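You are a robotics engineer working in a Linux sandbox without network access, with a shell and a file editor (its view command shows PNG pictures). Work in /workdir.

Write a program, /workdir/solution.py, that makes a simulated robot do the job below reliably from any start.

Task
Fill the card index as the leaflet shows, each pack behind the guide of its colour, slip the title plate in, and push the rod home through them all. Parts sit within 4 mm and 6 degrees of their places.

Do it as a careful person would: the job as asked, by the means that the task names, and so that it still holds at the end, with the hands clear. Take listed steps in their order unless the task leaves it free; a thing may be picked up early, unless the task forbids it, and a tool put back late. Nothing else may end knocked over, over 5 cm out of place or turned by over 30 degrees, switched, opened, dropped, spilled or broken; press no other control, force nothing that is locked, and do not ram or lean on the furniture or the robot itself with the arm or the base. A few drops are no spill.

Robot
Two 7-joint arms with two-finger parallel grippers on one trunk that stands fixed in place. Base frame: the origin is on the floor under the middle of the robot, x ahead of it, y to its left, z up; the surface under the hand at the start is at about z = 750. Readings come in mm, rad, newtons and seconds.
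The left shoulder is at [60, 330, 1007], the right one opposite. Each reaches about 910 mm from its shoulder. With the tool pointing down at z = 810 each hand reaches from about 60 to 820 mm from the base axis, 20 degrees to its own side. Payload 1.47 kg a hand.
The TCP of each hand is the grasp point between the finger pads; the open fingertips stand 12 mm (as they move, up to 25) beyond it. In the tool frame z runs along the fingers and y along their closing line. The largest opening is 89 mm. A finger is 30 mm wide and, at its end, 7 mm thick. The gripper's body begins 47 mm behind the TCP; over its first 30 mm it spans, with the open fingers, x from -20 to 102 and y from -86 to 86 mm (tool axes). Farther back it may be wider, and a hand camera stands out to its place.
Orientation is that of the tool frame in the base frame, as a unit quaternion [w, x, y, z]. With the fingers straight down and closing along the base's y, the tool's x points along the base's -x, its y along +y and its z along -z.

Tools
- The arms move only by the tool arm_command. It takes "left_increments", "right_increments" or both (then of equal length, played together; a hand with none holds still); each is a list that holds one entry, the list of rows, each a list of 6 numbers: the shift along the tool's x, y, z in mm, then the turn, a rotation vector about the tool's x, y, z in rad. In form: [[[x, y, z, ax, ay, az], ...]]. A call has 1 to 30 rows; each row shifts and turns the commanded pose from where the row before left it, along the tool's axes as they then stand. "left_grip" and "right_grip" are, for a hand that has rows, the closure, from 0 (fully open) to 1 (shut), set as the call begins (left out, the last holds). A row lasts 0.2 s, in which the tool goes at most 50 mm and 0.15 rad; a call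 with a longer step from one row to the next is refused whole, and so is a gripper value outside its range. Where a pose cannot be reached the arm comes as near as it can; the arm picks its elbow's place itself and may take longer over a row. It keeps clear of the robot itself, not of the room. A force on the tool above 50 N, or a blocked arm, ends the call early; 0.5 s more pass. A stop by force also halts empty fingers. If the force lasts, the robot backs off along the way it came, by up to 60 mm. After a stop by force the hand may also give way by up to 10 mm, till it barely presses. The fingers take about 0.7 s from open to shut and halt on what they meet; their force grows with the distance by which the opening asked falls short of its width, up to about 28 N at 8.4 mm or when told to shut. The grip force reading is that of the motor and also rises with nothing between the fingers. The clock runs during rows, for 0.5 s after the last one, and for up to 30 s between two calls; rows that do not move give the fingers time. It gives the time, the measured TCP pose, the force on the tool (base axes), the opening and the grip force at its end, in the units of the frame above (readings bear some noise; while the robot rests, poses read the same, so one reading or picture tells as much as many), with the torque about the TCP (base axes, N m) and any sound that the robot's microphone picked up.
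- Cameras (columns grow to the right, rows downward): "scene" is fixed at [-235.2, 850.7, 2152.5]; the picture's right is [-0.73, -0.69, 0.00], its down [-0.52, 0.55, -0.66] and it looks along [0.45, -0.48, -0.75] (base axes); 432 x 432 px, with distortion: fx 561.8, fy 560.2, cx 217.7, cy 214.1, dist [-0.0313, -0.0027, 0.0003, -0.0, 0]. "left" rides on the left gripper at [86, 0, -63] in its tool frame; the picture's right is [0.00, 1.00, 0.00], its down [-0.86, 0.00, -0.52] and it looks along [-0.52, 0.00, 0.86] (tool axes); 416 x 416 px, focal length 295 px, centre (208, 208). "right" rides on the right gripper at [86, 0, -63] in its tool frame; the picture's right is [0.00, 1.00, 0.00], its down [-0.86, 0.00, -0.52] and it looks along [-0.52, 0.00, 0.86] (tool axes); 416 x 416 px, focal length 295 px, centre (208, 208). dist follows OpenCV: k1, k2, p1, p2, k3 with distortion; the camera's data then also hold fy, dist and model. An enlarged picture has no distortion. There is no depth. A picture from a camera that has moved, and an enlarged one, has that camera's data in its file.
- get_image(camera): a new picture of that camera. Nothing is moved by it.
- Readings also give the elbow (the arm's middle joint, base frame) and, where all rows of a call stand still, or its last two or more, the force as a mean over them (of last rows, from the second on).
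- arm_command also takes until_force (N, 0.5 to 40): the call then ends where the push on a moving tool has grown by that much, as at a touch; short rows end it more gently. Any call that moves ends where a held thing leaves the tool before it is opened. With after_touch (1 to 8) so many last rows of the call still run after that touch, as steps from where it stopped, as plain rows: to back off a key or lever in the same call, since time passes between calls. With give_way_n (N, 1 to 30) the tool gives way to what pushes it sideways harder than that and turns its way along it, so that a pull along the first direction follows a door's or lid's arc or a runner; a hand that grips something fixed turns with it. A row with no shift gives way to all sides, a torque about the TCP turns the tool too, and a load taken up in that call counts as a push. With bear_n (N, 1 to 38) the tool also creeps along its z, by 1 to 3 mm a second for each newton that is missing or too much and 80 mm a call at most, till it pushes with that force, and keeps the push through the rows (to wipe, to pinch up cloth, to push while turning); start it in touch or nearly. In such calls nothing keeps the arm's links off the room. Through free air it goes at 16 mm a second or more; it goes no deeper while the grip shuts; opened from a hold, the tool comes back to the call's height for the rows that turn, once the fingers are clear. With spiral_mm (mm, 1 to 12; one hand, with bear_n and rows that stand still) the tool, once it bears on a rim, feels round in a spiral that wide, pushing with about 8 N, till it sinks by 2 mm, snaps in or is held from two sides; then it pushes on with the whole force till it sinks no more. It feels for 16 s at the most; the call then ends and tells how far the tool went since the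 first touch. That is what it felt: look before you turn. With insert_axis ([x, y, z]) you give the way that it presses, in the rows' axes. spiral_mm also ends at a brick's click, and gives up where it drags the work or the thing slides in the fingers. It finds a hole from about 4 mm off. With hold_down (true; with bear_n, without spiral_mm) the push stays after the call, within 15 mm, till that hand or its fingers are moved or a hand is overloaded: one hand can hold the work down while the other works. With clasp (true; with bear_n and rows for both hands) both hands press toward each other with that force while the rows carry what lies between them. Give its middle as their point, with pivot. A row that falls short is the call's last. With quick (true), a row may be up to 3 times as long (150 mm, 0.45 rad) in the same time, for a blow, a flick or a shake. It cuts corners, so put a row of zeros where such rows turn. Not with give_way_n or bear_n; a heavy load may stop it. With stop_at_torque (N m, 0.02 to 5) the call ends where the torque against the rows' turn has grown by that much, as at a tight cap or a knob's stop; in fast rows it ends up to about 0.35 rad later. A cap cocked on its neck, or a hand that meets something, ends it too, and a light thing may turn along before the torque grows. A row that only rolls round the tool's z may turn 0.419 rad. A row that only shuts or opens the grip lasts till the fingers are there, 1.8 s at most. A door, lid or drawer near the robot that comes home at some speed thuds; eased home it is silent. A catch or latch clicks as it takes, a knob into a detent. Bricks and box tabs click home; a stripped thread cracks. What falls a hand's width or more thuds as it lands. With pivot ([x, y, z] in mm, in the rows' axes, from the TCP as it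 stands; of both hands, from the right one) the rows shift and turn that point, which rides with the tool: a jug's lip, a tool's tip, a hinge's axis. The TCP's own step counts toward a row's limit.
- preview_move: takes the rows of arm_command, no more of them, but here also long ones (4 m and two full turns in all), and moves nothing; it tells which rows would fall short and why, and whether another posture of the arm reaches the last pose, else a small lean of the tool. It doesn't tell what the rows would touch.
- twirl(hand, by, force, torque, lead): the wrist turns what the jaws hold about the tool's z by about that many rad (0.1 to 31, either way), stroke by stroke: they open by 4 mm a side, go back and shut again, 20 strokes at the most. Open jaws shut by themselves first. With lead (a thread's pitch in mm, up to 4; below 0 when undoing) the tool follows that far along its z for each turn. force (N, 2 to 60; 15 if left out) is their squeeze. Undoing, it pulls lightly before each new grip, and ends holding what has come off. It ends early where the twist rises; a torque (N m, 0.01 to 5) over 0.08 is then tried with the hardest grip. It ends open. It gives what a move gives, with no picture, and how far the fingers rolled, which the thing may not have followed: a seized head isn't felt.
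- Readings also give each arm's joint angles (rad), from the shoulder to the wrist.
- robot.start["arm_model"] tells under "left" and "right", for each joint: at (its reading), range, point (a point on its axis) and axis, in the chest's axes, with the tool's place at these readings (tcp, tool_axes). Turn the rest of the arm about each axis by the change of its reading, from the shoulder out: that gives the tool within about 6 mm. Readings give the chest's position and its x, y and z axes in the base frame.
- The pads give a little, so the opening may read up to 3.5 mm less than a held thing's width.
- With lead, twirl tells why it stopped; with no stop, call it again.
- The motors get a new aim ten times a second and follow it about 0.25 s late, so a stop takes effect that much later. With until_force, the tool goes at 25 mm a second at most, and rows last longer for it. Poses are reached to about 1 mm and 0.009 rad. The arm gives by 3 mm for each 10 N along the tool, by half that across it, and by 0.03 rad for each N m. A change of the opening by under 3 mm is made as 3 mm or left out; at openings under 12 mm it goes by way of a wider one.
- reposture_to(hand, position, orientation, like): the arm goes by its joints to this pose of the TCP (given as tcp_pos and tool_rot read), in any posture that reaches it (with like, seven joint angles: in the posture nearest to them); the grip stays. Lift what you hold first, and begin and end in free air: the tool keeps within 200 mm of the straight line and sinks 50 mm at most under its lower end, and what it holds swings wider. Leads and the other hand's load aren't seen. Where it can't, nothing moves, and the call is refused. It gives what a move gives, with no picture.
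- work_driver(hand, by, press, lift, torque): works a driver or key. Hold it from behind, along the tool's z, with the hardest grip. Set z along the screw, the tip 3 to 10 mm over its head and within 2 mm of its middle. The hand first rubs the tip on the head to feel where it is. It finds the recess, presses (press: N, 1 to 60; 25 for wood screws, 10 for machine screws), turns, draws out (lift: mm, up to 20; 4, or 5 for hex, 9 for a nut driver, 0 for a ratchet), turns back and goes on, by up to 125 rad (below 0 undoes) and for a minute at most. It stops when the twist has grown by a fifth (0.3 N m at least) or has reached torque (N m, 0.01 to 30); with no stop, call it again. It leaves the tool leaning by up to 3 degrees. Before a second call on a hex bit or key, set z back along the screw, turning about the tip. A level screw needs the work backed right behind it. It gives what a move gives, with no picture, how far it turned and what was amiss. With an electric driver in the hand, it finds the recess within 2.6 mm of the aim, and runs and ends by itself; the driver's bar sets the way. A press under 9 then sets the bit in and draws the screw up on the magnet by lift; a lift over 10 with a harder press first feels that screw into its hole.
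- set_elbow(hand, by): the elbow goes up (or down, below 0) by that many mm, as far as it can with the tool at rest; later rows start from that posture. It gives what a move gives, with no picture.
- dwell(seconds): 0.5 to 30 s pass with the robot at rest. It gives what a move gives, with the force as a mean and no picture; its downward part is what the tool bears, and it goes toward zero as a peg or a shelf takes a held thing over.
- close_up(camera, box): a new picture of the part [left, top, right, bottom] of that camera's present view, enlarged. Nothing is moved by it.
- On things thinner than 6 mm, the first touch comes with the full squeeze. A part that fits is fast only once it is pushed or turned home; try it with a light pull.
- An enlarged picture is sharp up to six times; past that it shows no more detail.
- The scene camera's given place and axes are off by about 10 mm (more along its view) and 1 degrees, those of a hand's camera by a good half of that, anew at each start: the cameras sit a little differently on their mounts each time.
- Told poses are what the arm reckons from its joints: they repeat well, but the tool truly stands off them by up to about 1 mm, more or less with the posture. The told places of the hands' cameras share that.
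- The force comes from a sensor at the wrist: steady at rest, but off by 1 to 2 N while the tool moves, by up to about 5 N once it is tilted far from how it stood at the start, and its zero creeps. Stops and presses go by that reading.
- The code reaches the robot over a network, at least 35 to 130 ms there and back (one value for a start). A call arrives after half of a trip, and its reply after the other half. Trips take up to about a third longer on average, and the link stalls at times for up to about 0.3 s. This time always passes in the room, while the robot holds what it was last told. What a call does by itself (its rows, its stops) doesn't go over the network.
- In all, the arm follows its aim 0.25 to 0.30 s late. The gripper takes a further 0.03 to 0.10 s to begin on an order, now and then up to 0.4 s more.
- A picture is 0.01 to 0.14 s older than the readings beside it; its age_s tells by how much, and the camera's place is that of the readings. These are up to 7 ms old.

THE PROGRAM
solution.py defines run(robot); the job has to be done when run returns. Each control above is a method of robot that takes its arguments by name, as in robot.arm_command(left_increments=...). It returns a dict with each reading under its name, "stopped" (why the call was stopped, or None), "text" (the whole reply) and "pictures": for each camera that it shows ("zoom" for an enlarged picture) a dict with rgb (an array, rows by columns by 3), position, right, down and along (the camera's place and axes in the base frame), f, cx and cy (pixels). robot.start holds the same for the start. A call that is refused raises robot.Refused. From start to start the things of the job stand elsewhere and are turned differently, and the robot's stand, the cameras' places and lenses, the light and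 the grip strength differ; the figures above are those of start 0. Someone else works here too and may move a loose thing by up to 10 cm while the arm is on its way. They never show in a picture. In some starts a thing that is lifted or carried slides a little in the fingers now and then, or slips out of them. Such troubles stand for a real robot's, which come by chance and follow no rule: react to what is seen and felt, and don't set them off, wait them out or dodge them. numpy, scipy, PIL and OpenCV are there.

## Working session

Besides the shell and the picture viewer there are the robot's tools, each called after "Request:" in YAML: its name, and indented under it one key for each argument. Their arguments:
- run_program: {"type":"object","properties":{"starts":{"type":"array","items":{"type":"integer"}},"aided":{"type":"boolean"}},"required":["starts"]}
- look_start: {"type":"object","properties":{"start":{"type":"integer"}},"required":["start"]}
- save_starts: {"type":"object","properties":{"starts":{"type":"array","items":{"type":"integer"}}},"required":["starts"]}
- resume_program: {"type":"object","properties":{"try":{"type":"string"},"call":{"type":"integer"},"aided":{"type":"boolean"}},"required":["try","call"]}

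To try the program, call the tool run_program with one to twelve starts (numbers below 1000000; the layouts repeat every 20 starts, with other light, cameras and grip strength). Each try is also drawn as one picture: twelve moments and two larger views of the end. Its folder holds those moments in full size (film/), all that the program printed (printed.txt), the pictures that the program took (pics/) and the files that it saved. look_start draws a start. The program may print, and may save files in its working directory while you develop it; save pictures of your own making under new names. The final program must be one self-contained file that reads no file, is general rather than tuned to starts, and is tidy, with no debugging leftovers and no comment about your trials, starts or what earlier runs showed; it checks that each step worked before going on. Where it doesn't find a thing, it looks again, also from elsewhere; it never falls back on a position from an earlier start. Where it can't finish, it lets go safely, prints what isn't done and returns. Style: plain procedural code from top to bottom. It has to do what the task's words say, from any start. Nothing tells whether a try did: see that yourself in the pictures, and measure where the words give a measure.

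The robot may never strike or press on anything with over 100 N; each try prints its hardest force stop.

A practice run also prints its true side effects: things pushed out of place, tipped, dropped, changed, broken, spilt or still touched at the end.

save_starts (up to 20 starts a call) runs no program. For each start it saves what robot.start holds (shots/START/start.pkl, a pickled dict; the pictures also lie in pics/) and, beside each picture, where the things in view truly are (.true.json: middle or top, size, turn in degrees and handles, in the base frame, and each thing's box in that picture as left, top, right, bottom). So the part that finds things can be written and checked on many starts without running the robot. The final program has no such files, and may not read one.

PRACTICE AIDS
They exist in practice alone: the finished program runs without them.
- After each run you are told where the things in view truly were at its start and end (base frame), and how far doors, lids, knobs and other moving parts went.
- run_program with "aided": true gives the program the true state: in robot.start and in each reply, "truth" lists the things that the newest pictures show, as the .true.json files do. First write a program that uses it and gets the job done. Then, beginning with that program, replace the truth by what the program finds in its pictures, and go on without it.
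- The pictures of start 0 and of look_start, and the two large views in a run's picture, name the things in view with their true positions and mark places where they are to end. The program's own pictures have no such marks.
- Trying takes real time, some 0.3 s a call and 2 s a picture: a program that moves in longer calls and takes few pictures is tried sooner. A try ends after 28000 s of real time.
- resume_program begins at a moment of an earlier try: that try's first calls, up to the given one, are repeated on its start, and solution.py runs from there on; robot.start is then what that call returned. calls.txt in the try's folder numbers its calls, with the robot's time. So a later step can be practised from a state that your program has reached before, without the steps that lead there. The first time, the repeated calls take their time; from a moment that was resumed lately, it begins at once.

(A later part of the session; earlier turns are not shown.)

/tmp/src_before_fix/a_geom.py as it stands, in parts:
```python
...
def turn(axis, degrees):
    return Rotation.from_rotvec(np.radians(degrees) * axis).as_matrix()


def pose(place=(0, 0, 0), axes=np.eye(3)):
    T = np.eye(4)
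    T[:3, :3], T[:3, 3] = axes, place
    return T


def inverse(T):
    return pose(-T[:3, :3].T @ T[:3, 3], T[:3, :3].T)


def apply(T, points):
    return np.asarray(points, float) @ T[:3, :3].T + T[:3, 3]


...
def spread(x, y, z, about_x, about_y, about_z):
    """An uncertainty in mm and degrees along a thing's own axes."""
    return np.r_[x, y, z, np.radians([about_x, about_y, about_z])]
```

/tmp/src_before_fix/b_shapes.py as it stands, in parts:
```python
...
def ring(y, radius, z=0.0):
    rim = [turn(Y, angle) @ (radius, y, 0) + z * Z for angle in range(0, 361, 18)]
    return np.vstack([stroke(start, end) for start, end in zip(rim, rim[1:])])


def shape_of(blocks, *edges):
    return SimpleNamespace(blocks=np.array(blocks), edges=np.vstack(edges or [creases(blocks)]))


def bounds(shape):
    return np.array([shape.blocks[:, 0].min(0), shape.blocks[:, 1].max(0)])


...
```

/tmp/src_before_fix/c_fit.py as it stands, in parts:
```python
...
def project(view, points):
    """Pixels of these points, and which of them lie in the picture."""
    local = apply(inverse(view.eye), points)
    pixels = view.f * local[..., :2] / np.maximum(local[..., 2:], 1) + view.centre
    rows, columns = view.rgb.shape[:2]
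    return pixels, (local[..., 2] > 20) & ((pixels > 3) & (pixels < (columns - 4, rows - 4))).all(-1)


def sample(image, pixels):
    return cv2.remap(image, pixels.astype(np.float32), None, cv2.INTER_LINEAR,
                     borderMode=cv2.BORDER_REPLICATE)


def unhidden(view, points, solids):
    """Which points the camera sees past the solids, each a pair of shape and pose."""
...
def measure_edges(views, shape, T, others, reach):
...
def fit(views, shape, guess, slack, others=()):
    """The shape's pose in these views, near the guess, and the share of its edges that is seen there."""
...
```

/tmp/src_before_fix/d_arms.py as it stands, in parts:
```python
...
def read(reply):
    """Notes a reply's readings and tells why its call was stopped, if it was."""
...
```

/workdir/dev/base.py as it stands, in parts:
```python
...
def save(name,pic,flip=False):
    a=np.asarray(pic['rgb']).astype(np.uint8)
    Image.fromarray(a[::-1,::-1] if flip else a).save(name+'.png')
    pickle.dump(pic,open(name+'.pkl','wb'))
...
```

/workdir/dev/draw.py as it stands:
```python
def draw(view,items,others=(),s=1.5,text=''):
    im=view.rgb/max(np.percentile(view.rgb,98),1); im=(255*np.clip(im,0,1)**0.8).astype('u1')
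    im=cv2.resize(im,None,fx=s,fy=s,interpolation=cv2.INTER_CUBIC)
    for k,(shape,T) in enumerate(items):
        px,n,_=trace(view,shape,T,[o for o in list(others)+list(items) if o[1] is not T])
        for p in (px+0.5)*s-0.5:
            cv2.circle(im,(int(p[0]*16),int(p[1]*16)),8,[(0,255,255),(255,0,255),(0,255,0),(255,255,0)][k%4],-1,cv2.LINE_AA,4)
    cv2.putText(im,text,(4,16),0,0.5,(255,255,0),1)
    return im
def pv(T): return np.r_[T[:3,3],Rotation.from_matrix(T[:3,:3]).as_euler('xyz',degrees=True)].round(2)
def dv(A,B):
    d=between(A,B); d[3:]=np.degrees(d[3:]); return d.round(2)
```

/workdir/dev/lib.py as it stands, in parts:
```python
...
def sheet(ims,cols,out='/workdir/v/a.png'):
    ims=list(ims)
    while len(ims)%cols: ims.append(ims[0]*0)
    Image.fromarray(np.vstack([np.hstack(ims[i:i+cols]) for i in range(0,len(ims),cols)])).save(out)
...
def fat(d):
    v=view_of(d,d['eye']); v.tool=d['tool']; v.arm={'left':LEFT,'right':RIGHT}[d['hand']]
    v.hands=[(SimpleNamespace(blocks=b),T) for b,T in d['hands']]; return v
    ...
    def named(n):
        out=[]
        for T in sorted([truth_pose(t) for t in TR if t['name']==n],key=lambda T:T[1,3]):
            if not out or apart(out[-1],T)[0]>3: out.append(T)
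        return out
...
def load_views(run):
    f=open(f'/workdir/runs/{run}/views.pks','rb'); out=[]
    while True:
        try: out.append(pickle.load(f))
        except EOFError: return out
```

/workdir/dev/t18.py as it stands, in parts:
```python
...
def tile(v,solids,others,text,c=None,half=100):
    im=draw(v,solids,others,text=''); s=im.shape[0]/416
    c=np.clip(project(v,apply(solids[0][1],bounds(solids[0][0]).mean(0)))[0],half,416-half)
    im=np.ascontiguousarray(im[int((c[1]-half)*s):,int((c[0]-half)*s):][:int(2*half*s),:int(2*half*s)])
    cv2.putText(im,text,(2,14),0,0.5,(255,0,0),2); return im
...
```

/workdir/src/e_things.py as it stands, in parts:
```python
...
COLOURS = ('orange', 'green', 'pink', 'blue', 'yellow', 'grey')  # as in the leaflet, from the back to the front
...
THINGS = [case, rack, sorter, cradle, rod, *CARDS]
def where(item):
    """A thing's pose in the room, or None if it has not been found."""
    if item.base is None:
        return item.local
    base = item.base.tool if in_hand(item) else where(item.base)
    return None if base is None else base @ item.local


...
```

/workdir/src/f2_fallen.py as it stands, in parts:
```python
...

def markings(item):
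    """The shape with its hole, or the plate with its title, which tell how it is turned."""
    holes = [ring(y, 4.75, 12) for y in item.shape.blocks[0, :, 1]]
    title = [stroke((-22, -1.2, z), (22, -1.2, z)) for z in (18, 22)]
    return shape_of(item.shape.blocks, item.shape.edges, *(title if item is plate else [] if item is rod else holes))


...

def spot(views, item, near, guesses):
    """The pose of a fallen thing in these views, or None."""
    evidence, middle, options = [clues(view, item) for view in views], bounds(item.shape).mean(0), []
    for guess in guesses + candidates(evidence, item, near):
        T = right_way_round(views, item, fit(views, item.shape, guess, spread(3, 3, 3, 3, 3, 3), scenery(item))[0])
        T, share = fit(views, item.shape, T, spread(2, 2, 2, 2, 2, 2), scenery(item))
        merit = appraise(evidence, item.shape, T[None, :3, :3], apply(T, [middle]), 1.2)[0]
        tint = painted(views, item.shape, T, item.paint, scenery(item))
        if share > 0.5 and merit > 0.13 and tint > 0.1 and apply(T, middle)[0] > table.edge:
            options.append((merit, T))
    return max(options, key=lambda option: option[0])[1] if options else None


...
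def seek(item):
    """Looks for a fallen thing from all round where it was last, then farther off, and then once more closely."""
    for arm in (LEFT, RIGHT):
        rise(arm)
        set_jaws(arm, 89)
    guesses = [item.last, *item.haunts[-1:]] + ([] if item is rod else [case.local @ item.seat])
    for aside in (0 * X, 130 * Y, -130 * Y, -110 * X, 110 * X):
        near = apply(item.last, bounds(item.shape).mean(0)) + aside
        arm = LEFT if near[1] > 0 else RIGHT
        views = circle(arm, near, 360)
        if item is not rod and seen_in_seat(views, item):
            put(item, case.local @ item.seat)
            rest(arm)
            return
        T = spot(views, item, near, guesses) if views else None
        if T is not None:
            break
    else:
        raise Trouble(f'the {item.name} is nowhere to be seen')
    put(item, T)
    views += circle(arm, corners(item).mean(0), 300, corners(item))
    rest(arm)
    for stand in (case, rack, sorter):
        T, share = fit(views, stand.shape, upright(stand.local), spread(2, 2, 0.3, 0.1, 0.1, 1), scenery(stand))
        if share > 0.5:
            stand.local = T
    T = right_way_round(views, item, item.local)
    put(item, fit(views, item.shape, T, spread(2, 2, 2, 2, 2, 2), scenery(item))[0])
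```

```bash
cd /workdir && cat dev/mkflip.py | head -60; cat > dev/t36.py <<'EOF'
exec(open('/workdir/dev/lib.py').read())
import re
# face-on views of held parts: (run, name, view, pose)
out=[]
for f in sorted(glob.glob('/workdir/runs/0[3-6]*/views.pks')):
    run=f.split('/')[3]; L=open(f'/workdir/runs/{run}/log.txt').read()
    try: D=load_views(run)
    except Exception: continue
    step=None
    for l in L.split('\n'):
        m=re.match(r'== (.*?) call',l)
        if m: step=m[1]
        m=re.match(r'\s+fit \d+ (.*?) (lr|rl) ([\d.]+) d \[(.*?)\] at \[(.*?)\]',l)
        if m:
            p=np.array(m[5].split(),float)
            if 862<p[2]<878 and abs(p[3])<2 and abs(p[5]+90)<25:
                out.append((run,step,m[2],pose(p[:3],Rotation.from_euler('xyz',p[3:],degrees=True).as_matrix())))
    # match to views
    res=[]
    i=0
    for o in [o for o in out if o[0]==run and len(o)==4]:
        T=o[3]
        while i<len(D)-1:
            a,b=D[i],D[i+1]; loc=apply(inverse(T),a['tool'][:3,3]); i+=1
            if a['hand'][0]==o[2][0] and b['hand'][0]==o[2][1] and a['f']<320 and abs(loc[1])<3 and abs(loc[0])<70 and 40<loc[2]<112 and b['tool'][0,3]<330 and a['tool'][2,3]>915:
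                res.append(dict(run=run,name=o[1],T=T,own=a,other=b)); break
    out=[]
    globals().setdefault('ALL',[]).extend(res)
print(len(ALL),sum(d['name']=='title plate' for d in ALL))
pickle.dump(ALL,open('/workdir/dev/held.pkl','wb'))
def rect(v,T,y,w,h,s=3):
    xs,zs=np.meshgrid(np.arange(-w/2,w/2,1/s),np.arange(h,0,-1/s))
    P=apply(T,np.dstack([xs,np.full_like(xs,y),zs])); return sample(v.rgb,project(v,P)[0]).astype('u1')
ims=[rect(fat(d['other']),d['T'],-1.2,66,42) for d in ALL if d['name']=='title plate']
sheet(ims[:56],8)
EOF
OMP_NUM_THREADS=1 python3 dev/t36.py
```

```text
exec(open('/workdir/dev/lib.py').read())
import re,os
def unpv(v): return pose(v[:3],Rotation.from_euler('xyz',v[3:],degrees=True).as_matrix())
named={t.name:t for t in THINGS+[LEFT,RIGHT]}
class U(pickle.Unpickler):
    def persistent_load(s,k): return MOUNT if k=='MOUNT' else named[k]
def vec(s): return np.array(s.split(),float)
out=[]
for d in sorted(glob.glob('/workdir/runs/0[345]*/')):
    if not os.path.exists(d+'log.txt') or int(d.split('/')[-2][:3])<39 or int(d.split('/')[-2][:3])>50: continue
    L=open(d+'log.txt').read().split('\n')
    if not any('REC seek' in l for l in L): continue
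    V=[]; f=open(d+'views.pks','rb')
    try:
        while 1: V.append(pickle.load(f))
    except EOFError: pass
    F=None; cp=None; stands={}; n=8; start=0
    for l in L:
        m=re.match(r'== (.*) call (\d+)',l)
        if m: cp=d+f'cp{m[2]}.pkl'
        m=re.match(r'  fit \d+ (case|rack|sorter) ([lr]{5,}) (\S+) .* at \[(.*)\]',l)
        if m:
            n=len(m[2])
            if float(m[3])>.5: stands[m[1]]=unpv(vec(m[4]))
        m=re.match(r'REC seek (.*?) \[(.*?)\]',l)
        if m and m[1]!='rod' and os.path.exists(cp):
            st=U(open(cp,'rb')).load()
            for k,v in st['all'].items():
                for a in ('base','local'):
                    if a in v: setattr(named[k],a,v[a])
            for k,T in stands.items(): named[k].local=T
            item=named[m[1]]; T=unpv(vec(m[2])); item.base=None; item.local=T
            F=F or [fat(v) for v in V]
            others=scenery(item); mid=apply(T,bounds(item.shape).mean(0))
            tgt=np.r_[np.clip(mid[:2],(400,-330),(750,330)),790]
            sc=[]
            for v in F:
                ok=abs(np.linalg.norm(v.eye[:3,3]-tgt)-300)<15 and v.f>330
                r=measure_edges([v],item.shape,T,others,1) if ok else None
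                sc.append(r[1].max(1).mean() if r else 0)
            sc=np.convolve(sc,np.ones(n//2),'full')[:len(F)]; i=int(sc.argmax())+1
            print(d[-13:],m[1],n,i,round(sc.max()/(n//2),2),T[2,:3].round(1))
            if sc.max()/(n//2)>.45: out.append(dict(run=d[-13:],name=m[1],T=T,others=others,views=V[i-n:i]))
pickle.dump(out,open('/workdir/dev/flips.pkl','wb')); print(len(out))
487 26
```

View /workdir/v/a.png

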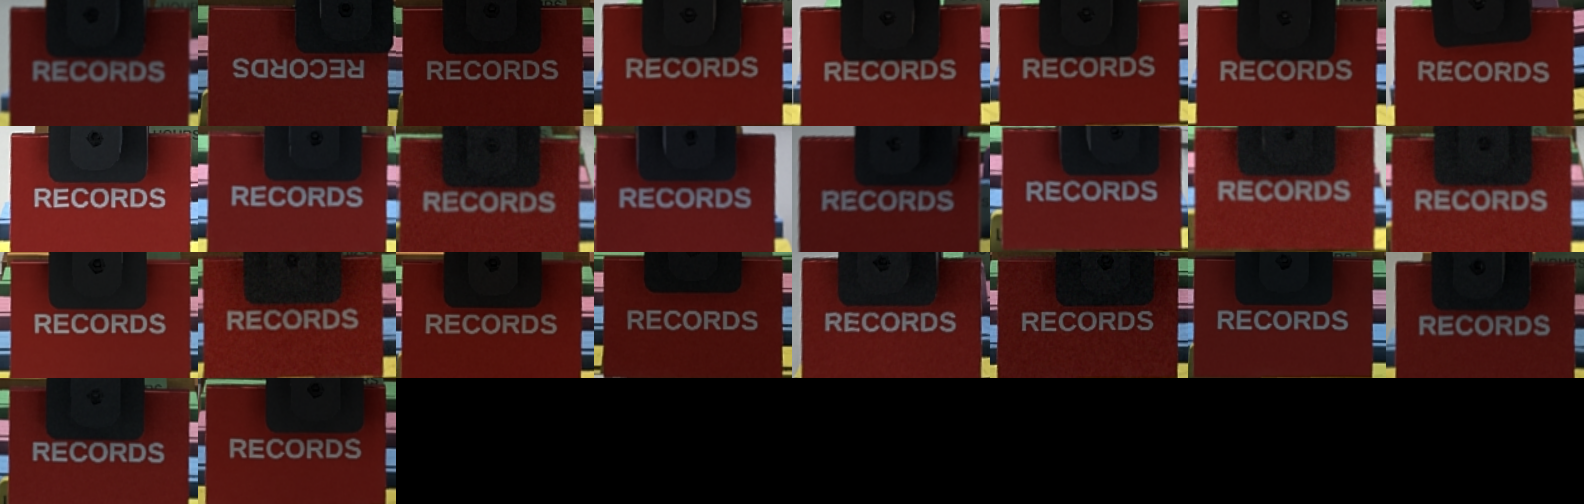

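```bash
cd /workdir && cat > dev/t37.py <<'EOF'
exec(open('/workdir/dev/lib.py').read())
ALL=pickle.load(open('/workdir/dev/held.pkl','rb')); named={t.name:t for t in THINGS}
print([d['run'] for d in ALL if d['name']=='title plate'][:3])
def rect(v,T,y,w,h,s=1.8):
    xs,zs=np.meshgrid(np.arange(-w/2,w/2,1/s),np.arange(h,-2,-1/s))
    P=apply(T,np.dstack([xs,np.full_like(xs,y),zs])); return sample(v.rgb,project(v,P)[0]).astype('u1')
ims=[]
for n in ['back stop']+[c+' pack' for c in COLOURS]+['pink guide']:
    S=[d for d in ALL if d['name']==n]
    for d in S[1::max(1,len(S)//8)][:8]: ims.append(rect(fat(d['other']),d['T'],-named[n].thickness/2,110,80))
sheet(ims,8)
EOF
OMP_NUM_THREADS=1 python3 dev/t37.py
```

```text
['031_start215', '035_start219', '039_start218']
```

View /workdir/v/a.png

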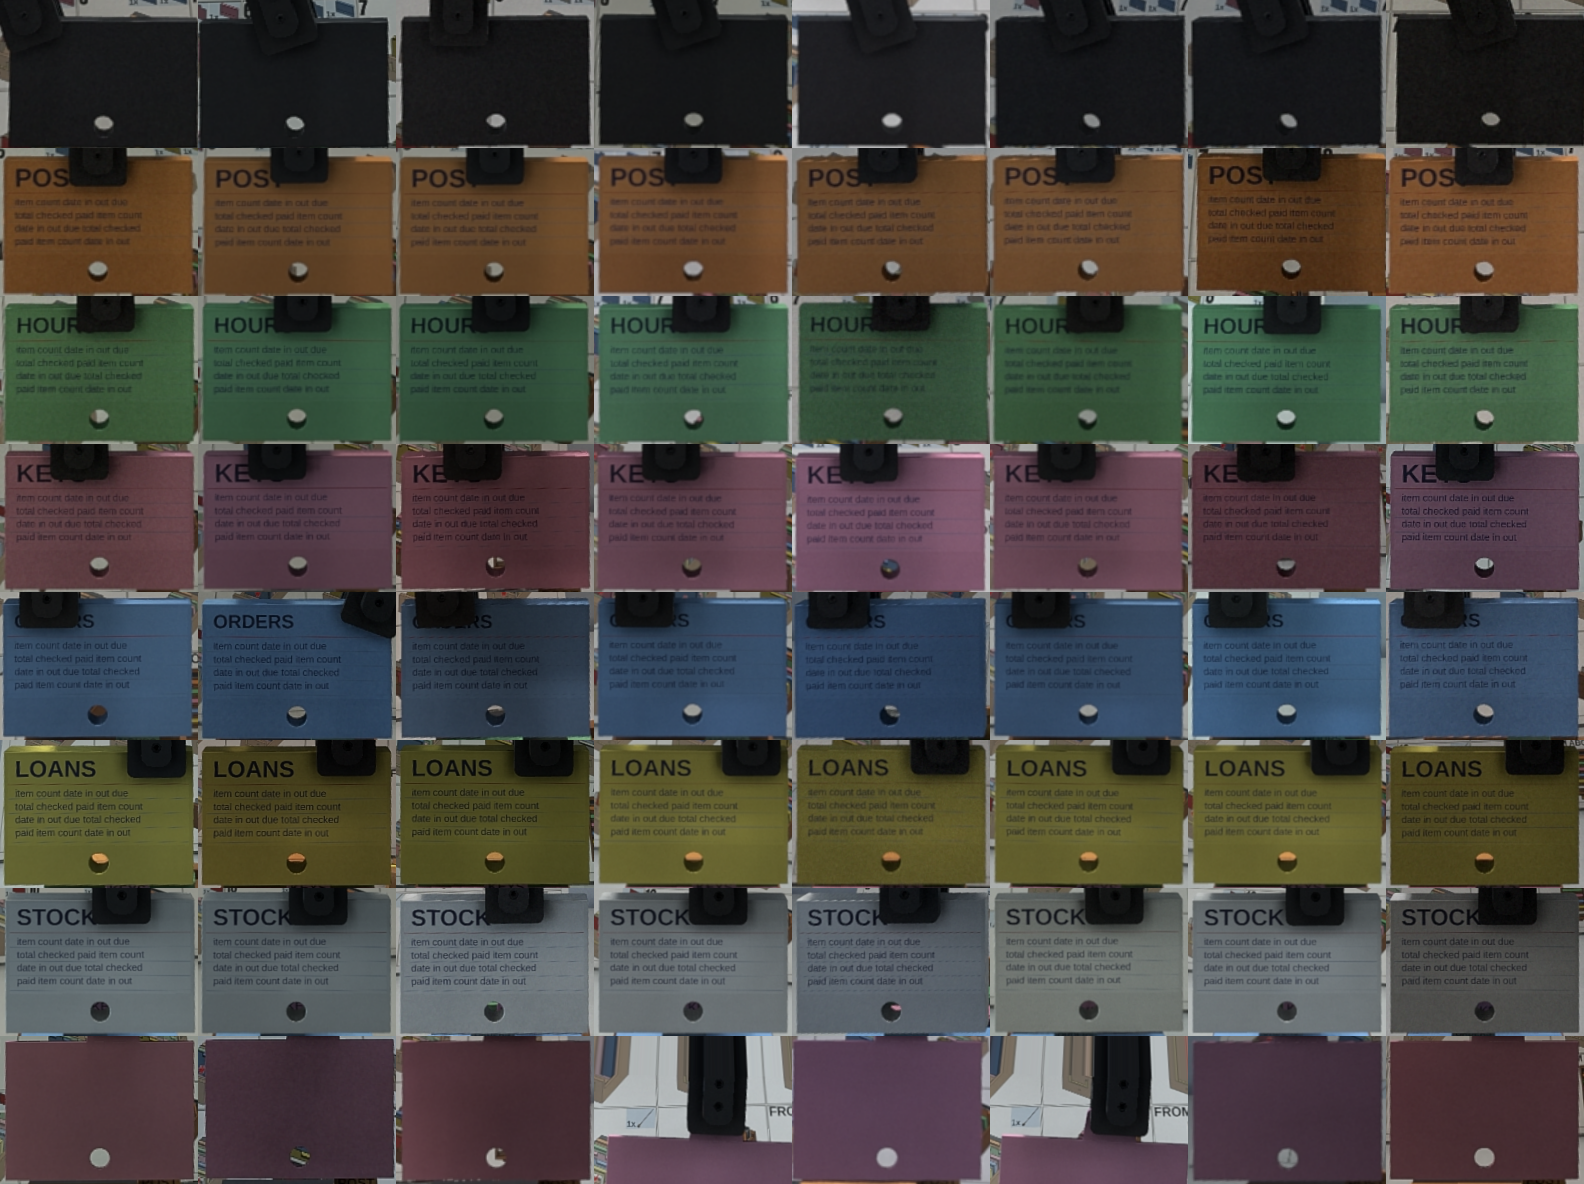

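```bash
cd /workdir && cat > dev/t38.py <<'EOF'
exec(open('/workdir/dev/lib.py').read())
ALL=pickle.load(open('/workdir/dev/held.pkl','rb')); named={t.name:t for t in THINGS}
def rect(v,T,y,w,h,s):
    xs,zs=np.meshgrid(np.arange(-w/2,w/2,1/s)+.5/s,np.arange(h,0,-1/s)-.5/s)
    P=apply(T,np.dstack([xs,np.full_like(xs,y),zs])); return sample(v.rgb,project(v,P)[0])
def norm(a): a=np.log(a[...,1]+10); return a-np.median(a)
P=np.median([norm(rect(fat(d['other']),d['T'],-1.2,60,40,8)) for d in ALL if d['name']=='title plate'],axis=0)
K=np.median([norm(rect(fat(d['other']),d['T'],-6,105,74,5)) for d in ALL if 'pack' in d['name']],axis=0)
u=lambda a,l,h:np.dstack([(255*np.clip((a-l)/(h-l),0,1)).astype('u1')]*3)
print('plate rows',[(40-(i+.5)/8,round(x,2)) for i,x in enumerate(P[:,60:420].mean(1)) if 125<i<200][::3])
c=P[140:185].mean(0); print('cols',(np.where(c>0.1)[0][[1,-1]]+.5)/8-30, (np.where(c[30:-30]>0.15)[0][[0,-1]]+30.5)/8-30)
print('pack rows',[(round(74-(i+.5)/5,1),round(float(x),2)) for i,x in enumerate(K[:,40:330].mean(1)) if 80<i<270][::2])
F=pickle.load(open('/workdir/dev/flips.pkl','rb')); ims=[]
for d in F:
    if 'pack' in d['name'] or 'plate' in d['name']:
        it=named[d['name']]; w,t,h=np.ptp(bounds(it.shape),axis=0); row=[]
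        for side in (1,-1):
            T=d['T'] if side>0 else d['T']@pose(axes=turn(Z,180))
            V=[fat(v) for v in d['views']]; loc=[apply(inverse(T),v.eye[:3,3]) for v in V]
            k=int(np.argmax([-l[1]/np.linalg.norm(l)*v.f for l,v in zip(loc,V)]))
            im=cv2.resize(rect(V[k],T,-t/2,w,h,3).astype('u1'),(200,140)); cv2.putText(im,f"{d['run'][-3:]} {side} {-loc[k][1]/np.linalg.norm(loc[k]):.1f}",(2,12),0,.4,(255,255,0)); ims.append(im)
print(len(ims))
sheet(ims,8,'/workdir/v/b.png')
A=np.zeros((380,1100,3),'u1'); A[:320,:480]=u(P,-.2,1); A[:370,500:1025]=u(K,-.5,.2); Image.fromarray(A).save('/workdir/v/a.png')
EOF
OMP_NUM_THREADS=1 python3 dev/t38.py
```

```text
plate rows [(24.1875, np.float32(-0.11)), (23.8125, np.float32(-0.11)), (23.4375, np.float32(-0.11)), (23.0625, np.float32(-0.1)), (22.6875, np.float32(-0.09)), (22.3125, np.float32(-0.01)), (21.9375, np.float32(0.25)), (21.5625, np.float32(0.51)), (21.1875, np.float32(0.69)), (20.8125, np.float32(0.77)), (20.4375, np.float32(0.77)), (20.0625, np.float32(0.73)), (19.6875, np.float32(0.72)), (19.3125, np.float32(0.71)), (18.9375, np.float32(0.74)), (18.5625, np.float32(0.77)), (18.1875, np.float32(0.75)), (17.8125, np.float32(0.74)), (17.4375, np.float32(0.76)), (17.0625, np.float32(0.79)), (16.6875, np.float32(0.8)), (16.3125, np.float32(0.74)), (15.9375, np.float32(0.61)), (15.5625, np.float32(0.42)), (15.1875, np.float32(0.19))]
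cols [-29.81  29.94] [-22.81  21.31]
pack rows [(57.7, -0.09), (57.3, -0.08), (56.9, -0.07), (56.5, -0.08), (56.1, -0.1), (55.7, -0.11), (55.3, -0.1), (54.9, -0.07), (54.5, -0.04), (54.1, -0.02), (53.7, -0.01), (53.3, -0.0), (52.9, -0.0), (52.5, -0.01), (52.1, -0.02), (51.7, -0.06), (51.3, -0.12), (50.9, -0.15), (50.5, -0.15), (50.1, -0.14), (49.7, -0.14), (49.3, -0.13), (48.9, -0.1), (48.5, -0.05), (48.1, -0.02), (47.7, -0.0), (47.3, 0.01), (46.9, 0.01), (46.5, 0.02), (46.1, 0.02), (45.7, 0.02), (45.3, 0.02), (44.9, 0.0), (44.5, -0.04), (44.1, -0.1), (43.7, -0.14), (43.3, -0.15), (42.9, -0.14), (42.5, -0.14), (42.1, -0.13), (41.7, -0.12), (41.3, -0.07), (40.9, -0.01), (40.5, 0.01), (40.1, 0.02), (39.7, 0.01), (39.3, 0.01), (38.9, 0.02), (38.5, 0.02), (38.1, 0.02), (37.7, 0.01), (37.3, -0.03), (36.9, -0.09), (36.5, -0.13), (36.1, -0.14), (35.7, -0.14), (35.3, -0.14), (34.9, -0.13), (34.5, -0.11), (34.1, -0.06), (33.7, 0.0), (33.3, 0.03), (32.9, 0.03), (32.5, 0.03), (32.1, 0.03), (31.7, 0.02), (31.3, 0.02), (30.9, 0.02), (30.5, 0.01), (30.1, -0.01), (29.7, -0.07), (29.3, -0.12), (28.9, -0.14), (28.5, -0.14), (28.1, -0.14), (27.7, -0.13), (27.3, -0.12), (26.9, -0.07), (26.5, -0.01), (26.1, 0.02), (25.7, 0.03), (25.3, 0.03), (24.9, 0.03), (24.5, 0.03), (24.1, 0.03), (23.7, 0.02), (23.3, 0.02), (22.9, 0.02), (22.5, 0.02), (22.1, 0.03), (21.7, 0.02), (21.3, 0.01), (20.9, 0.0), (20.5, -0.0), (20.1, -0.0)]
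60
```

View /workdir/v/a.png

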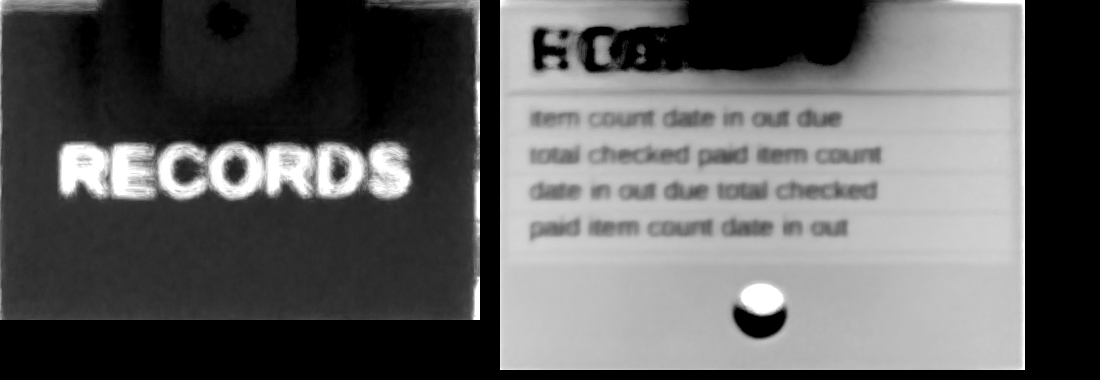

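View /workdir/v/b.png

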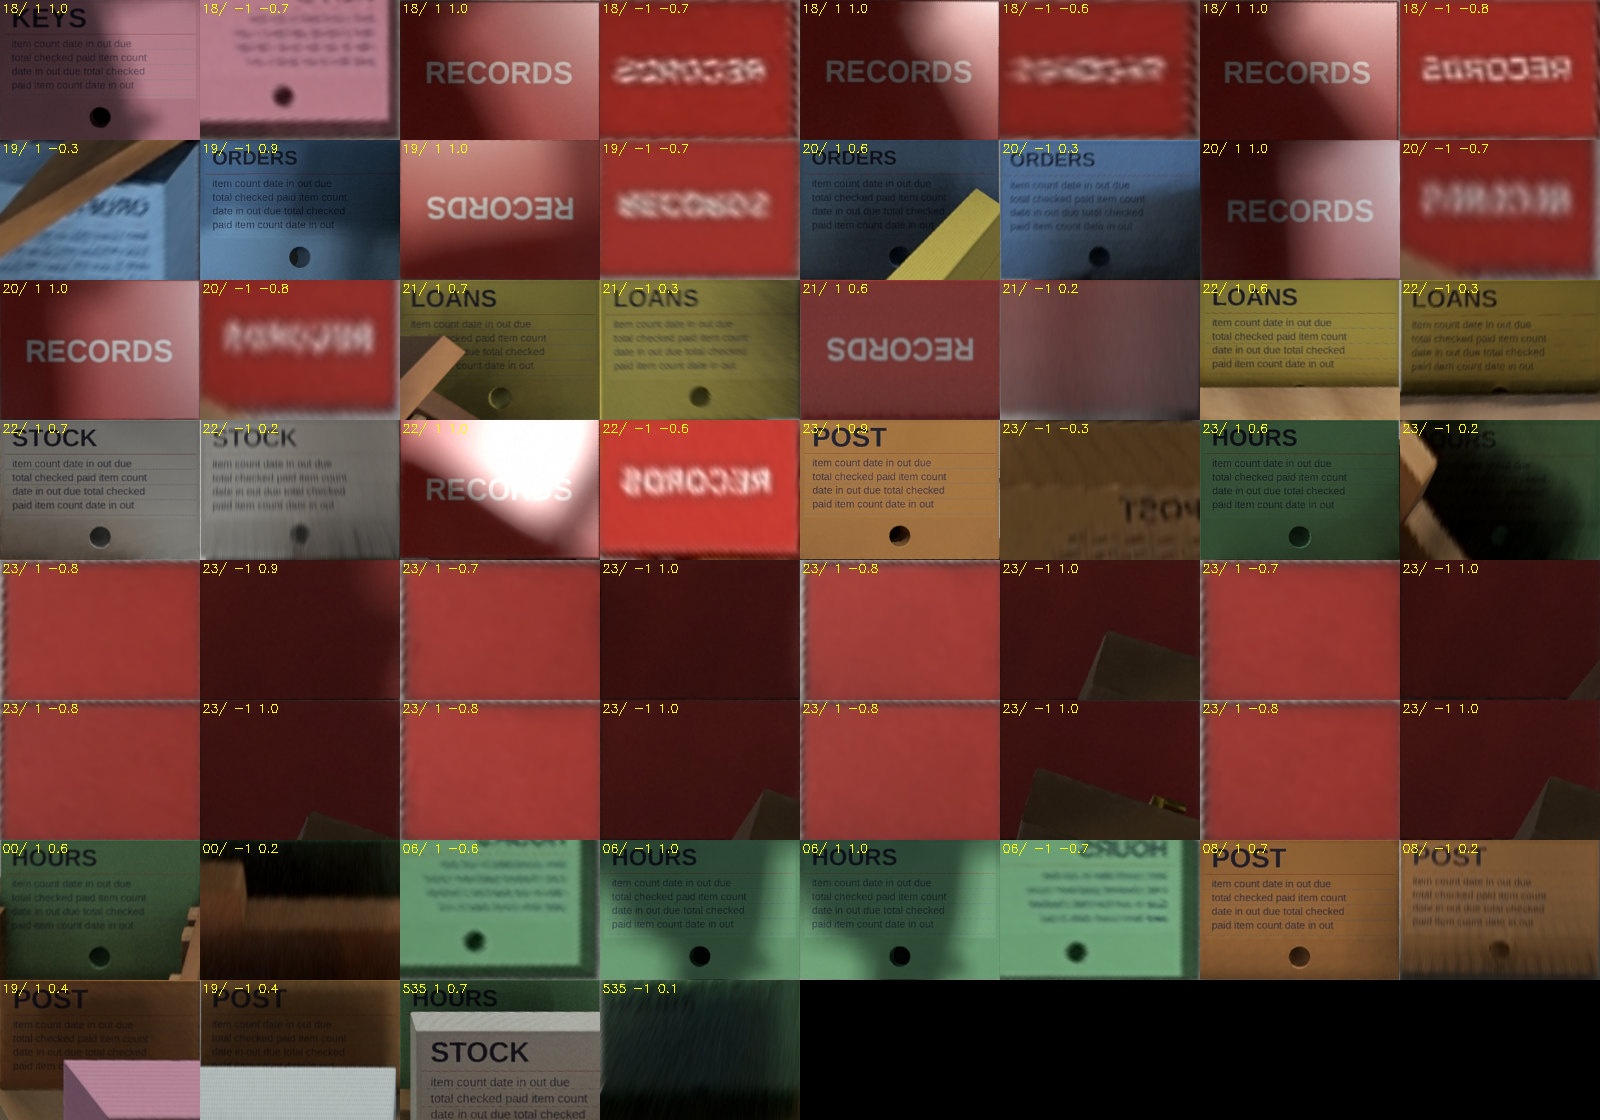

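```bash
cd /workdir && cat > /tmp/pm.py <<'EOF'
def lettering(item):
    """The print on a thing's front, at 3 px a mm, and the place of its top left corner."""
    if item is not plate:
        return -np.float32(np.tile(np.arange(87)[:, None] % 22 - 7, 210) // 8 == 0), (-46, -6, 53.9)
    ink = cv2.putText(np.zeros((80, 400), np.uint8), 'RECORDS', (10, 65), cv2.FONT_HERSHEY_SIMPLEX, 2, 1, 8)
    x, y, width, height = cv2.boundingRect(ink)
    return np.pad(cv2.resize(np.float32(ink[y:y + height, x:x + width]), (132, 20)), 4), (-23.7, -1.2, 23.4)

def print_shown(view, item, T, others, raw=False):
    ink, corner = lettering(item)
    rows, columns = np.indices(np.add(ink.shape, 10)) - 5
    points = apply(T, np.dstack([columns, 0 * rows, -rows]) / 3 + corner)
    seen = unhidden(view, points.reshape(-1, 3), [(item.shape, T), *others]).reshape(rows.shape)
    if not seen.any(): return 0,0
    face = sample(np.log(view.rgb[..., 1] + 20), project(view, points)[0])
    face = np.clip(face - cv2.GaussianBlur(face, (0, 0), 5), -0.2, 0.2) * seen
    return cv2.matchTemplate(face, ink, cv2.TM_CCOEFF_NORMED).max(), seen.mean()
EOF
cat > dev/t39.py <<'EOF'
exec(open('/workdir/dev/lib.py').read()); exec(open('/tmp/pm.py').read())
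ALL=pickle.load(open('/workdir/dev/held.pkl','rb')); named={t.name:t for t in THINGS}
FL=(np.eye(3),turn(X,180),turn(Y,180),turn(Z,180))
def flips(item,T):
    mid=pose(item.shape.blocks[0].mean(0)*Z); return [T@mid@pose(axes=f)@inverse(mid) for f in FL]
for kind in ('plate','pack'):
    R=[]
    for d in ALL:
        if kind in d['name']:
            it=named[d['name']]; v=fat(d['other']); fs=flips(it,d['T'])
            R.append([*print_shown(v,it,fs[0],[]),*print_shown(v,it,fs[2],[])])
    R=np.array(R); print(kind,len(R)); print(R.T if kind=='plate' else np.percentile(R,[0,2,5,10,50,90,98,100],axis=0).T)
for d in pickle.load(open('/workdir/dev/flips.pkl','rb')):
    if 'pack' in d['name'] or 'plate' in d['name']:
        it=named[d['name']]; V=[fat(v) for v in d['views']]; t=time.time()
        R=np.array([[print_shown(v,it,T,d['others']) for v in V] for T in flips(it,d['T'])])
        print(d['run'],d['name'],round(time.time()-t,2),((R[...,0]-.25)*R[...,1]).sum(1),((R[:,:4,0]-.25)*R[:,:4,1]).sum(1),R[...,0].max(1))
EOF
OMP_NUM_THREADS=1 python3 dev/t39.py
```

```text
plate 26
[[0.58 0.45 0.72 0.53 0.51 0.52 0.56 0.83 0.72 0.64 0.59 0.6  0.66 0.62 0.71 0.69 0.68 0.66 0.71 0.85 0.7  0.69 0.66 0.69 0.7  0.75]
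 [0.56 0.78 0.71 0.58 0.53 0.61 0.53 0.89 0.67 0.61 0.56 0.65 0.51 0.71 0.83 0.61 0.62 0.71 0.64 0.92 0.66 0.67 0.69 0.59 0.59 0.69]
 [0.2  0.79 0.26 0.42 0.28 0.41 0.28 0.14 0.19 0.28 0.08 0.08 0.12 0.44 0.4  0.1  0.12 0.22 0.12 0.55 0.31 0.38 0.26 0.15 0.13 0.23]
 [0.42 0.69 0.59 0.45 0.4  0.48 0.4  0.76 0.55 0.48 0.43 0.51 0.38 0.58 0.69 0.48 0.48 0.58 0.52 0.81 0.54 0.54 0.56 0.47 0.46 0.56]]
pack 198
[[ 0.38  0.4   0.41  0.43  0.56  0.68  0.72  0.74]
 [ 0.99  0.99  1.    1.    1.    1.    1.    1.  ]
 [-0.07 -0.03 -0.01  0.03  0.16  0.34  0.42  0.47]
 [ 1.    1.    1.    1.    1.    1.    1.    1.  ]]
039_start218/ pink pack 4.8 [2.62 0.   0.88 0.  ] [1.87 0.   1.13 0.  ] [0.76 0.   0.57 0.  ]
039_start218/ title plate 1.2 [3.81 0.   1.7  0.  ] [1.6  0.   0.72 0.  ] [0.88 0.   0.54 0.  ]
039_start218/ title plate 1.25 [4.07 0.   1.83 0.  ] [1.63 0.   0.72 0.  ] [0.88 0.   0.55 0.  ]
039_start218/ title plate 1.26 [4.33 0.   1.93 0.  ] [1.85 0.   0.85 0.  ] [0.88 0.   0.53 0.  ]
039_start219/ blue pack 4.69 [ 0.   -0.41  0.    2.11] [ 0.   -0.04  0.    1.57] [0.   0.39 0.   0.79]
039_start219/ title plate 1.26 [1.05 0.   3.6  0.  ] [0.55 0.   1.13 0.  ] [0.54 0.   0.88 0.  ]
039_start220/ blue pack 4.77 [ 0.78 -0.69 -0.32 -0.01] [ 0.4  -0.41 -0.11 -0.46] [0.48 0.12 0.19 0.54]
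039_start220/ title plate 1.3 [3.92 0.   1.61 0.  ] [1.54 0.   0.6  0.  ] [0.89 0.   0.54 0.  ]
039_start220/ title plate 1.35 [3.92 0.   1.76 0.  ] [1.5  0.   0.67 0.  ] [0.87 0.   0.56 0.  ]
039_start221/ yellow pack 4.77 [ 1.14 -0.49  0.49  1.12] [ 0.65 -0.52  0.49  0.23] [0.76 0.33 0.55 0.71]
039_start221/ title plate 1.15 [ 0.44 -0.48  1.22 -0.5 ] [-0.03 -0.17  0.15 -0.17] [0.54 0.1  0.86 0.11]
039_start222/ yellow pack 5.22 [ 1.11 -0.97 -0.02  0.22] [ 0.69 -0.56  0.08 -0.02] [0.61 0.06 0.39 0.51]
039_start222/ grey pack 5.15 [ 1.15 -0.79  0.07  0.06] [ 0.73 -0.49  0.25 -0.48] [0.61 0.25 0.39 0.59]
039_start222/ title plate 1.36 [4.03 0.   1.97 0.  ] [1.85 0.   0.91 0.  ] [0.89 0.   0.54 0.  ]
039_start223/ orange pack 5.15 [ 1.86  0.   -0.05  0.  ] [1.31 0.   0.33 0.  ] [0.67 0.   0.44 0.  ]
039_start223/ green pack 4.99 [-0.18 -0.47 -0.58 -0.17] [-0.1  -0.22 -0.45 -0.16] [0.63 0.03 0.36 0.23]
039_start223/ title plate 1.35 [ 0.   -1.4   0.   -1.33] [ 0.   -0.69  0.   -0.65] [0.   0.11 0.   0.12]
039_start223/ title plate 1.34 [ 0.   -1.3   0.   -1.29] [ 0.   -0.55  0.   -0.6 ] [0.   0.14 0.   0.13]
039_start223/ title plate 1.36 [ 0.   -1.3   0.   -1.26] [ 0.   -0.57  0.   -0.55] [0.   0.12 0.   0.13]
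039_start223/ title plate 1.42 [ 0.   -1.24  0.   -1.27] [ 0.   -0.52  0.   -0.53] [0.   0.15 0.   0.13]
039_start223/ title plate 1.4 [ 0.   -1.44  0.   -1.33] [ 0.   -0.67  0.   -0.61] [0.   0.13 0.   0.14]
039_start223/ title plate 1.36 [ 0.   -1.35  0.   -1.5 ] [ 0.   -0.59  0.   -0.73] [0.   0.14 0.   0.1 ]
039_start223/ title plate 1.34 [ 0.   -1.35  0.   -1.25] [ 0.   -0.64  0.   -0.59] [0.   0.11 0.   0.13]
039_start223/ title plate 1.4 [ 0.   -1.41  0.   -1.37] [ 0.   -0.64  0.   -0.67] [0.   0.11 0.   0.1 ]
040_start300/ green pack 4.91 [ 0.04 -0.07 -1.01 -0.13] [-0.05 -0.09 -0.56 -0.09] [0.63 0.29 0.25 0.15]
043_start306/ green pack 5.01 [0.   0.98 0.   2.67] [0.   1.03 0.   1.86] [0.   0.56 0.   0.76]
043_start306/ green pack 5.16 [2.62 0.   0.51 0.  ] [1.81 0.   0.62 0.  ] [0.78 0.   0.47 0.  ]
043_start308/ orange pack 5.3 [ 0.9  -0.64 -0.23 -0.14] [ 0.49 -0.48 -0.1  -0.49] [0.59 0.32 0.25 0.46]
047_start519/ orange pack 5.26 [ 0.78 -0.56  0.11 -0.5 ] [ 0.5  -0.33  0.19 -0.32] [0.55 0.27 0.41 0.34]
535 green pack 0.83 [-0.08 -0.44 -0.44 -0.45] [-0.25 -0.23 -0.23 -0.24] [0.41 0.04 0.27 0.04]
```

```bash
cd /workdir && cp -r src /tmp/src_058 && python3 - <<'EOF'
import re
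def sub(f,a,b):
    s=open(f).read(); assert s.count(a)==1,(f,a,s.count(a)); open(f,'w').write(s.replace(a,b))
f='src/f2_fallen.py'; s=open(f).read()
a=s.index('def markings(item):'); b=s.index('def spot(')
s=s[:a]+'''def title_shown(view, T):
    """How much a view speaks for (above 0) or against the title being where this pose of the plate has it."""
    ink = cv2.putText(np.zeros((80, 400), np.uint8), 'RECORDS', (10, 65), cv2.FONT_HERSHEY_SIMPLEX, 2, 1, 8)
    x, y, width, height = cv2.boundingRect(ink)
    ink = np.pad(cv2.resize(np.float32(ink[y:y + height, x:x + width]), (132, 20)), 4)
    points = apply(T, np.mgrid[-75:75, :1, 75:37:-1][:, :, 0].T / 3 - 1.2 * Y)
    face = sample(np.log(view.rgb[..., 1] + 20), project(view, points)[0])
    match = cv2.matchTemplate(np.clip(face - cv2.GaussianBlur(face, (0, 0), 5), -0.2, 0.2), ink, cv2.TM_CCOEFF_NORMED)
    ray = (T - view.eye)[:3, 3]
    facing = max(T[:3, 1] @ ray / np.linalg.norm(ray), 0)
    return (match.max() - 0.3) * facing * unhidden(view, points[9:30:4, 9::12].reshape(-1, 3), scenery(plate)).mean()


def marks_shown(views, item, T):
    """How much the views speak for this pose, by the outline and the hole or the title.

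    A hole counts only if its rim is very plain, since print can pass for a faint one."""
    if item is plate:
        return 400 * sum(title_shown(view, T) for view in views)
    holes = [] if item is rod else [ring(y, 4.75, 12) for y in item.shape.blocks[0, :, 1]]
    found = measure_edges(views, shape_of(item.shape.blocks, item.shape.edges, *holes), T, scenery(item), 2)
    return (found[1].max(1) - 0.85).sum() if found else 0


def right_way_round(views, item, T, before):
    """Of the four ways a thing can fill an outline, the one that the views show, or else the one it had before."""
    middle = pose(item.shape.blocks[0].mean(0) * Z)
    ways = [T @ middle @ pose(axes=flip) @ inverse(middle) for flip in (np.eye(3), *[turn(a, 180) for a in (X, Y, Z)])]
    return max(ways, key=lambda way: marks_shown(views, item, way) + (way * before).sum(0)[:3] @ (2, 2, 15))


'''+s[b:]
open(f,'w').write(s)
sub(f,'''        T = right_way_round(views, item, fit(views, item.shape, guess, spread(3, 3, 3, 3, 3, 3), scenery(item))[0])
''','''        T = fit(views, item.shape, guess, spread(3, 3, 3, 3, 3, 3), scenery(item))[0]
        T = right_way_round(views, item, T, item.last)
''')
sub(f,"right_way_round(views, item, item.local)","right_way_round(views, item, item.local, item.last)")
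EOF
cat > dev/t39.py <<'EOF'
exec(open('/workdir/dev/lib.py').read())
ALL=pickle.load(open('/workdir/dev/held.pkl','rb')); named={t.name:t for t in THINGS}
FL=(np.eye(3),turn(X,180),turn(Y,180),turn(Z,180))
def flips(item,T):
    mid=pose(item.shape.blocks[0].mean(0)*Z); return [T@mid@pose(axes=f)@inverse(mid) for f in FL]
scenery=lambda *a:[]
for d in ALL:
    if d['name']=='title plate':
        v=fat(d['other']); print(d['run'],np.array([marks_shown([v],plate,T) for T in flips(plate,d['T'])]).round())
for d in pickle.load(open('/workdir/dev/flips.pkl','rb')):
    it=named[d['name']]; V=[fat(v) for v in d['views']]; t=time.time(); scenery=lambda *a:d['others']
    R=np.array([[marks_shown(sub,it,T) for T in flips(it,d['T'])] for sub in (V,V[:4])]); R-=R[:,:1]
    print(d['run'],d['name'],round(time.time()-t,2),*R.round())
EOF
OMP_NUM_THREADS=1 python3 dev/t39.py
```

```text
031_start215 [83.  0. -6.  0.]
035_start219 [ 66.   0. 134.   0.]
039_start218 [143.   0.  -1.   0.]
039_start222 [101.   0.  29.   0.]
039_start222 [78.  0.  1.  0.]
039_start222 [97.  0. 29.  0.]
039_start222 [85.  0.  2.  0.]
039_start222 [173.   0. -45.   0.]
040_start302 [144.   0. -30.   0.]
040_start303 [108.   0.  -1.   0.]
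040_start304 [ 79.   0. -18.   0.]
040_start305 [ 47.   0. -23.   0.]
040_start307 [73.  0. -9.  0.]
041_start303 [133.   0.  42.   0.]
041_start304 [170.   0.  59.   0.]
043_start304 [100.   0. -23.   0.]
043_start308 [117.   0. -24.   0.]
043_start309 [130.   0.  25.   0.]
043_start310 [122.   0. -19.   0.]
045_start314 [183.   0.  74.   0.]
045_start315 [140.   0.   8.   0.]
045_start316 [138.   0.  24.   0.]
045_start318 [140.   0.  29.   0.]
047_start502 [114.   0. -21.   0.]
047_start519 [110.   0. -20.   0.]
060_start548 [143.   0. -10.   0.]
039_start218/ pink pack 0.23 [   0. -127. -127.    0.] [  0. -57. -57.   0.]
039_start218/ pink guide 0.24 [   0. -228. -221. -111.] [  0. -87. -83. -33.]
039_start218/ blue guide 0.25 [   0. -395. -402. -162.] [   0. -184. -193.  -75.]
039_start218/ title plate 0.17 [    0. -1203.  -769. -1203.] [   0. -486. -312. -486.]
039_start218/ title plate 0.17 [    0. -1265.  -772. -1265.] [   0. -484. -305. -484.]
039_start218/ title plate 0.17 [    0. -1381.  -847. -1381.] [   0. -584. -360. -584.]
039_start219/ orange guide 0.24 [   0. -435. -456. -312.] [   0. -203. -226. -139.]
039_start219/ blue pack 0.23 [  0. -64. -64.  -0.] [  0. -22. -22.  -0.]
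039_start219/ blue guide 0.24 [   0. -433. -429. -160.] [   0. -202. -197.  -61.]
039_start219/ blue guide 0.23 [   0. -439. -443. -166.] [   0. -213. -217.  -72.]
039_start219/ blue guide 0.23 [   0. -431. -434. -193.] [   0. -211. -211.  -86.]
039_start219/ title plate 0.18 [   0. -227.  904. -227.] [   0. -128.  201. -128.]
039_start220/ blue pack 0.25 [  0. -58. -58.  -0.] [  0. -16. -16.   0.]
039_start220/ blue guide 0.26 [   0. -377. -388. -187.] [   0. -152. -160.  -83.]
039_start220/ yellow guide 0.23 [   0. -183. -183. -257.] [   0.  -85.  -85. -122.]
039_start220/ title plate 0.18 [    0. -1211.  -801. -1211.] [   0. -468. -326. -468.]
039_start220/ title plate 0.18 [    0. -1231.  -773. -1231.] [   0. -468. -298. -468.]
039_start221/ green guide 0.24 [   0. -435. -448. -290.] [   0. -218. -233. -136.]
039_start221/ blue guide 0.24 [   0. -237. -236. -108.] [   0. -108. -108.  -45.]
039_start221/ yellow pack 0.24 [  0. -57. -57.  -0.] [  0. -20. -20.  -0.]
039_start221/ title plate 0.16 [   0. -143.  166. -137.] [  0. -49.  39. -46.]
039_start222/ back stop 0.25 [   0. -136. -136.   -0.] [  0. -73. -73.   0.]
039_start222/ orange guide 0.24 [   0. -279. -255. -245.] [   0. -126. -115. -112.]
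039_start222/ orange guide 0.23 [   0. -222. -332. -279.] [   0. -107. -162. -137.]
039_start222/ green guide 0.24 [   0. -341. -352. -157.] [   0. -163. -161.  -62.]
039_start222/ yellow pack 0.22 [  0. -49. -49.   0.] [  0. -16. -16.  -0.]
039_start222/ grey pack 0.23 [  0. -73. -73.   0.] [  0. -22. -22.  -0.]
039_start222/ title plate 0.17 [    0. -1136.  -656. -1136.] [   0. -535. -315. -535.]
039_start223/ orange pack 0.26 [   0. -127. -127.    0.] [  0. -58. -58.   0.]
039_start223/ green pack 0.24 [  0. -32. -32.  -0.] [ 0. -9. -9.  0.]
039_start223/ green guide 0.24 [   0. -363. -292. -252.] [   0. -158. -119. -124.]
039_start223/ green guide 0.26 [   0. -447. -319. -302.] [   0. -227. -155. -150.]
039_start223/ green guide 0.25 [   0. -435. -288. -300.] [   0. -222. -141. -151.]
039_start223/ green guide 0.23 [   0. -444. -259. -300.] [   0. -225. -130. -151.]
039_start223/ green guide 0.24 [   0. -439. -388. -292.] [   0. -224. -189. -151.]
039_start223/ yellow guide 0.25 [   0. -271. -304. -183.] [   0.  -95. -109.  -50.]
039_start223/ title plate 0.17 [   0. -637.    0. -603.] [   0. -313.    0. -297.]
039_start223/ title plate 0.18 [   0. -587.    0. -599.] [   0. -261.    0. -283.]
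039_start223/ title plate 0.16 [   0. -604.    0. -560.] [   0. -270.    0. -252.]
039_start223/ title plate 0.16 [   0. -581.    0. -598.] [   0. -255.    0. -262.]
039_start223/ title plate 0.17 [   0. -647.    0. -619.] [   0. -301.    0. -284.]
039_start223/ title plate 0.17 [   0. -622.    0. -680.] [   0. -281.    0. -331.]
039_start223/ title plate 0.17 [   0. -610.    0. -574.] [   0. -288.    0. -285.]
039_start223/ title plate 0.16 [   0. -652.    0. -636.] [   0. -310.    0. -315.]
040_start300/ green pack 0.21 [  0. -26. -26.   0.] [ 0. -8. -8. -0.]
040_start306/ orange guide 0.24 [   0.  -73.  -73. -149.] [  0. -25. -24. -56.]
040_start306/ grey guide 0.21 [   0. -126. -123.   -8.] [  0. -54. -54.  -6.]
040_start306/ grey guide 0.22 [   0. -138. -147.   -3.] [  0. -70. -68.   1.]
043_start300/ grey guide 0.25 [   0. -186. -186. -205.] [  0. -80. -82. -87.]
043_start306/ green pack 0.24 [  0. -91. -91.   0.] [  0. -38. -38.   0.]
043_start306/ green pack 0.24 [  0. -92. -92.   0.] [  0. -38. -38.   0.]
043_start306/ pink guide 0.26 [   0. -239. -258. -119.] [   0. -109. -121.  -51.]
043_start308/ orange pack 0.24 [  0. -86. -86.   0.] [  0. -26. -26.   0.]
043_start308/ blue guide 0.23 [   0. -115. -115. -150.] [  0. -46. -46. -69.]
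045_start314/ orange guide 0.22 [   0. -136. -134. -224.] [  0. -48. -47. -90.]
045_start317/ grey guide 0.23 [   0. -182. -178. -229.] [  0. -75. -75. -97.]
047_start519/ orange pack 0.21 [  0. -47. -47.   0.] [  0. -18. -18.   0.]
050_start519/ back stop 0.21 [   0. -134. -134.    0.] [  0. -67. -67.   0.]
050_start519/ back stop 0.19 [   0. -110. -110.    0.] [  0. -66. -66.   0.]
535 green pack 0.07 [  0. -16. -16.   0.] [ 0. -2. -2.  0.]
```

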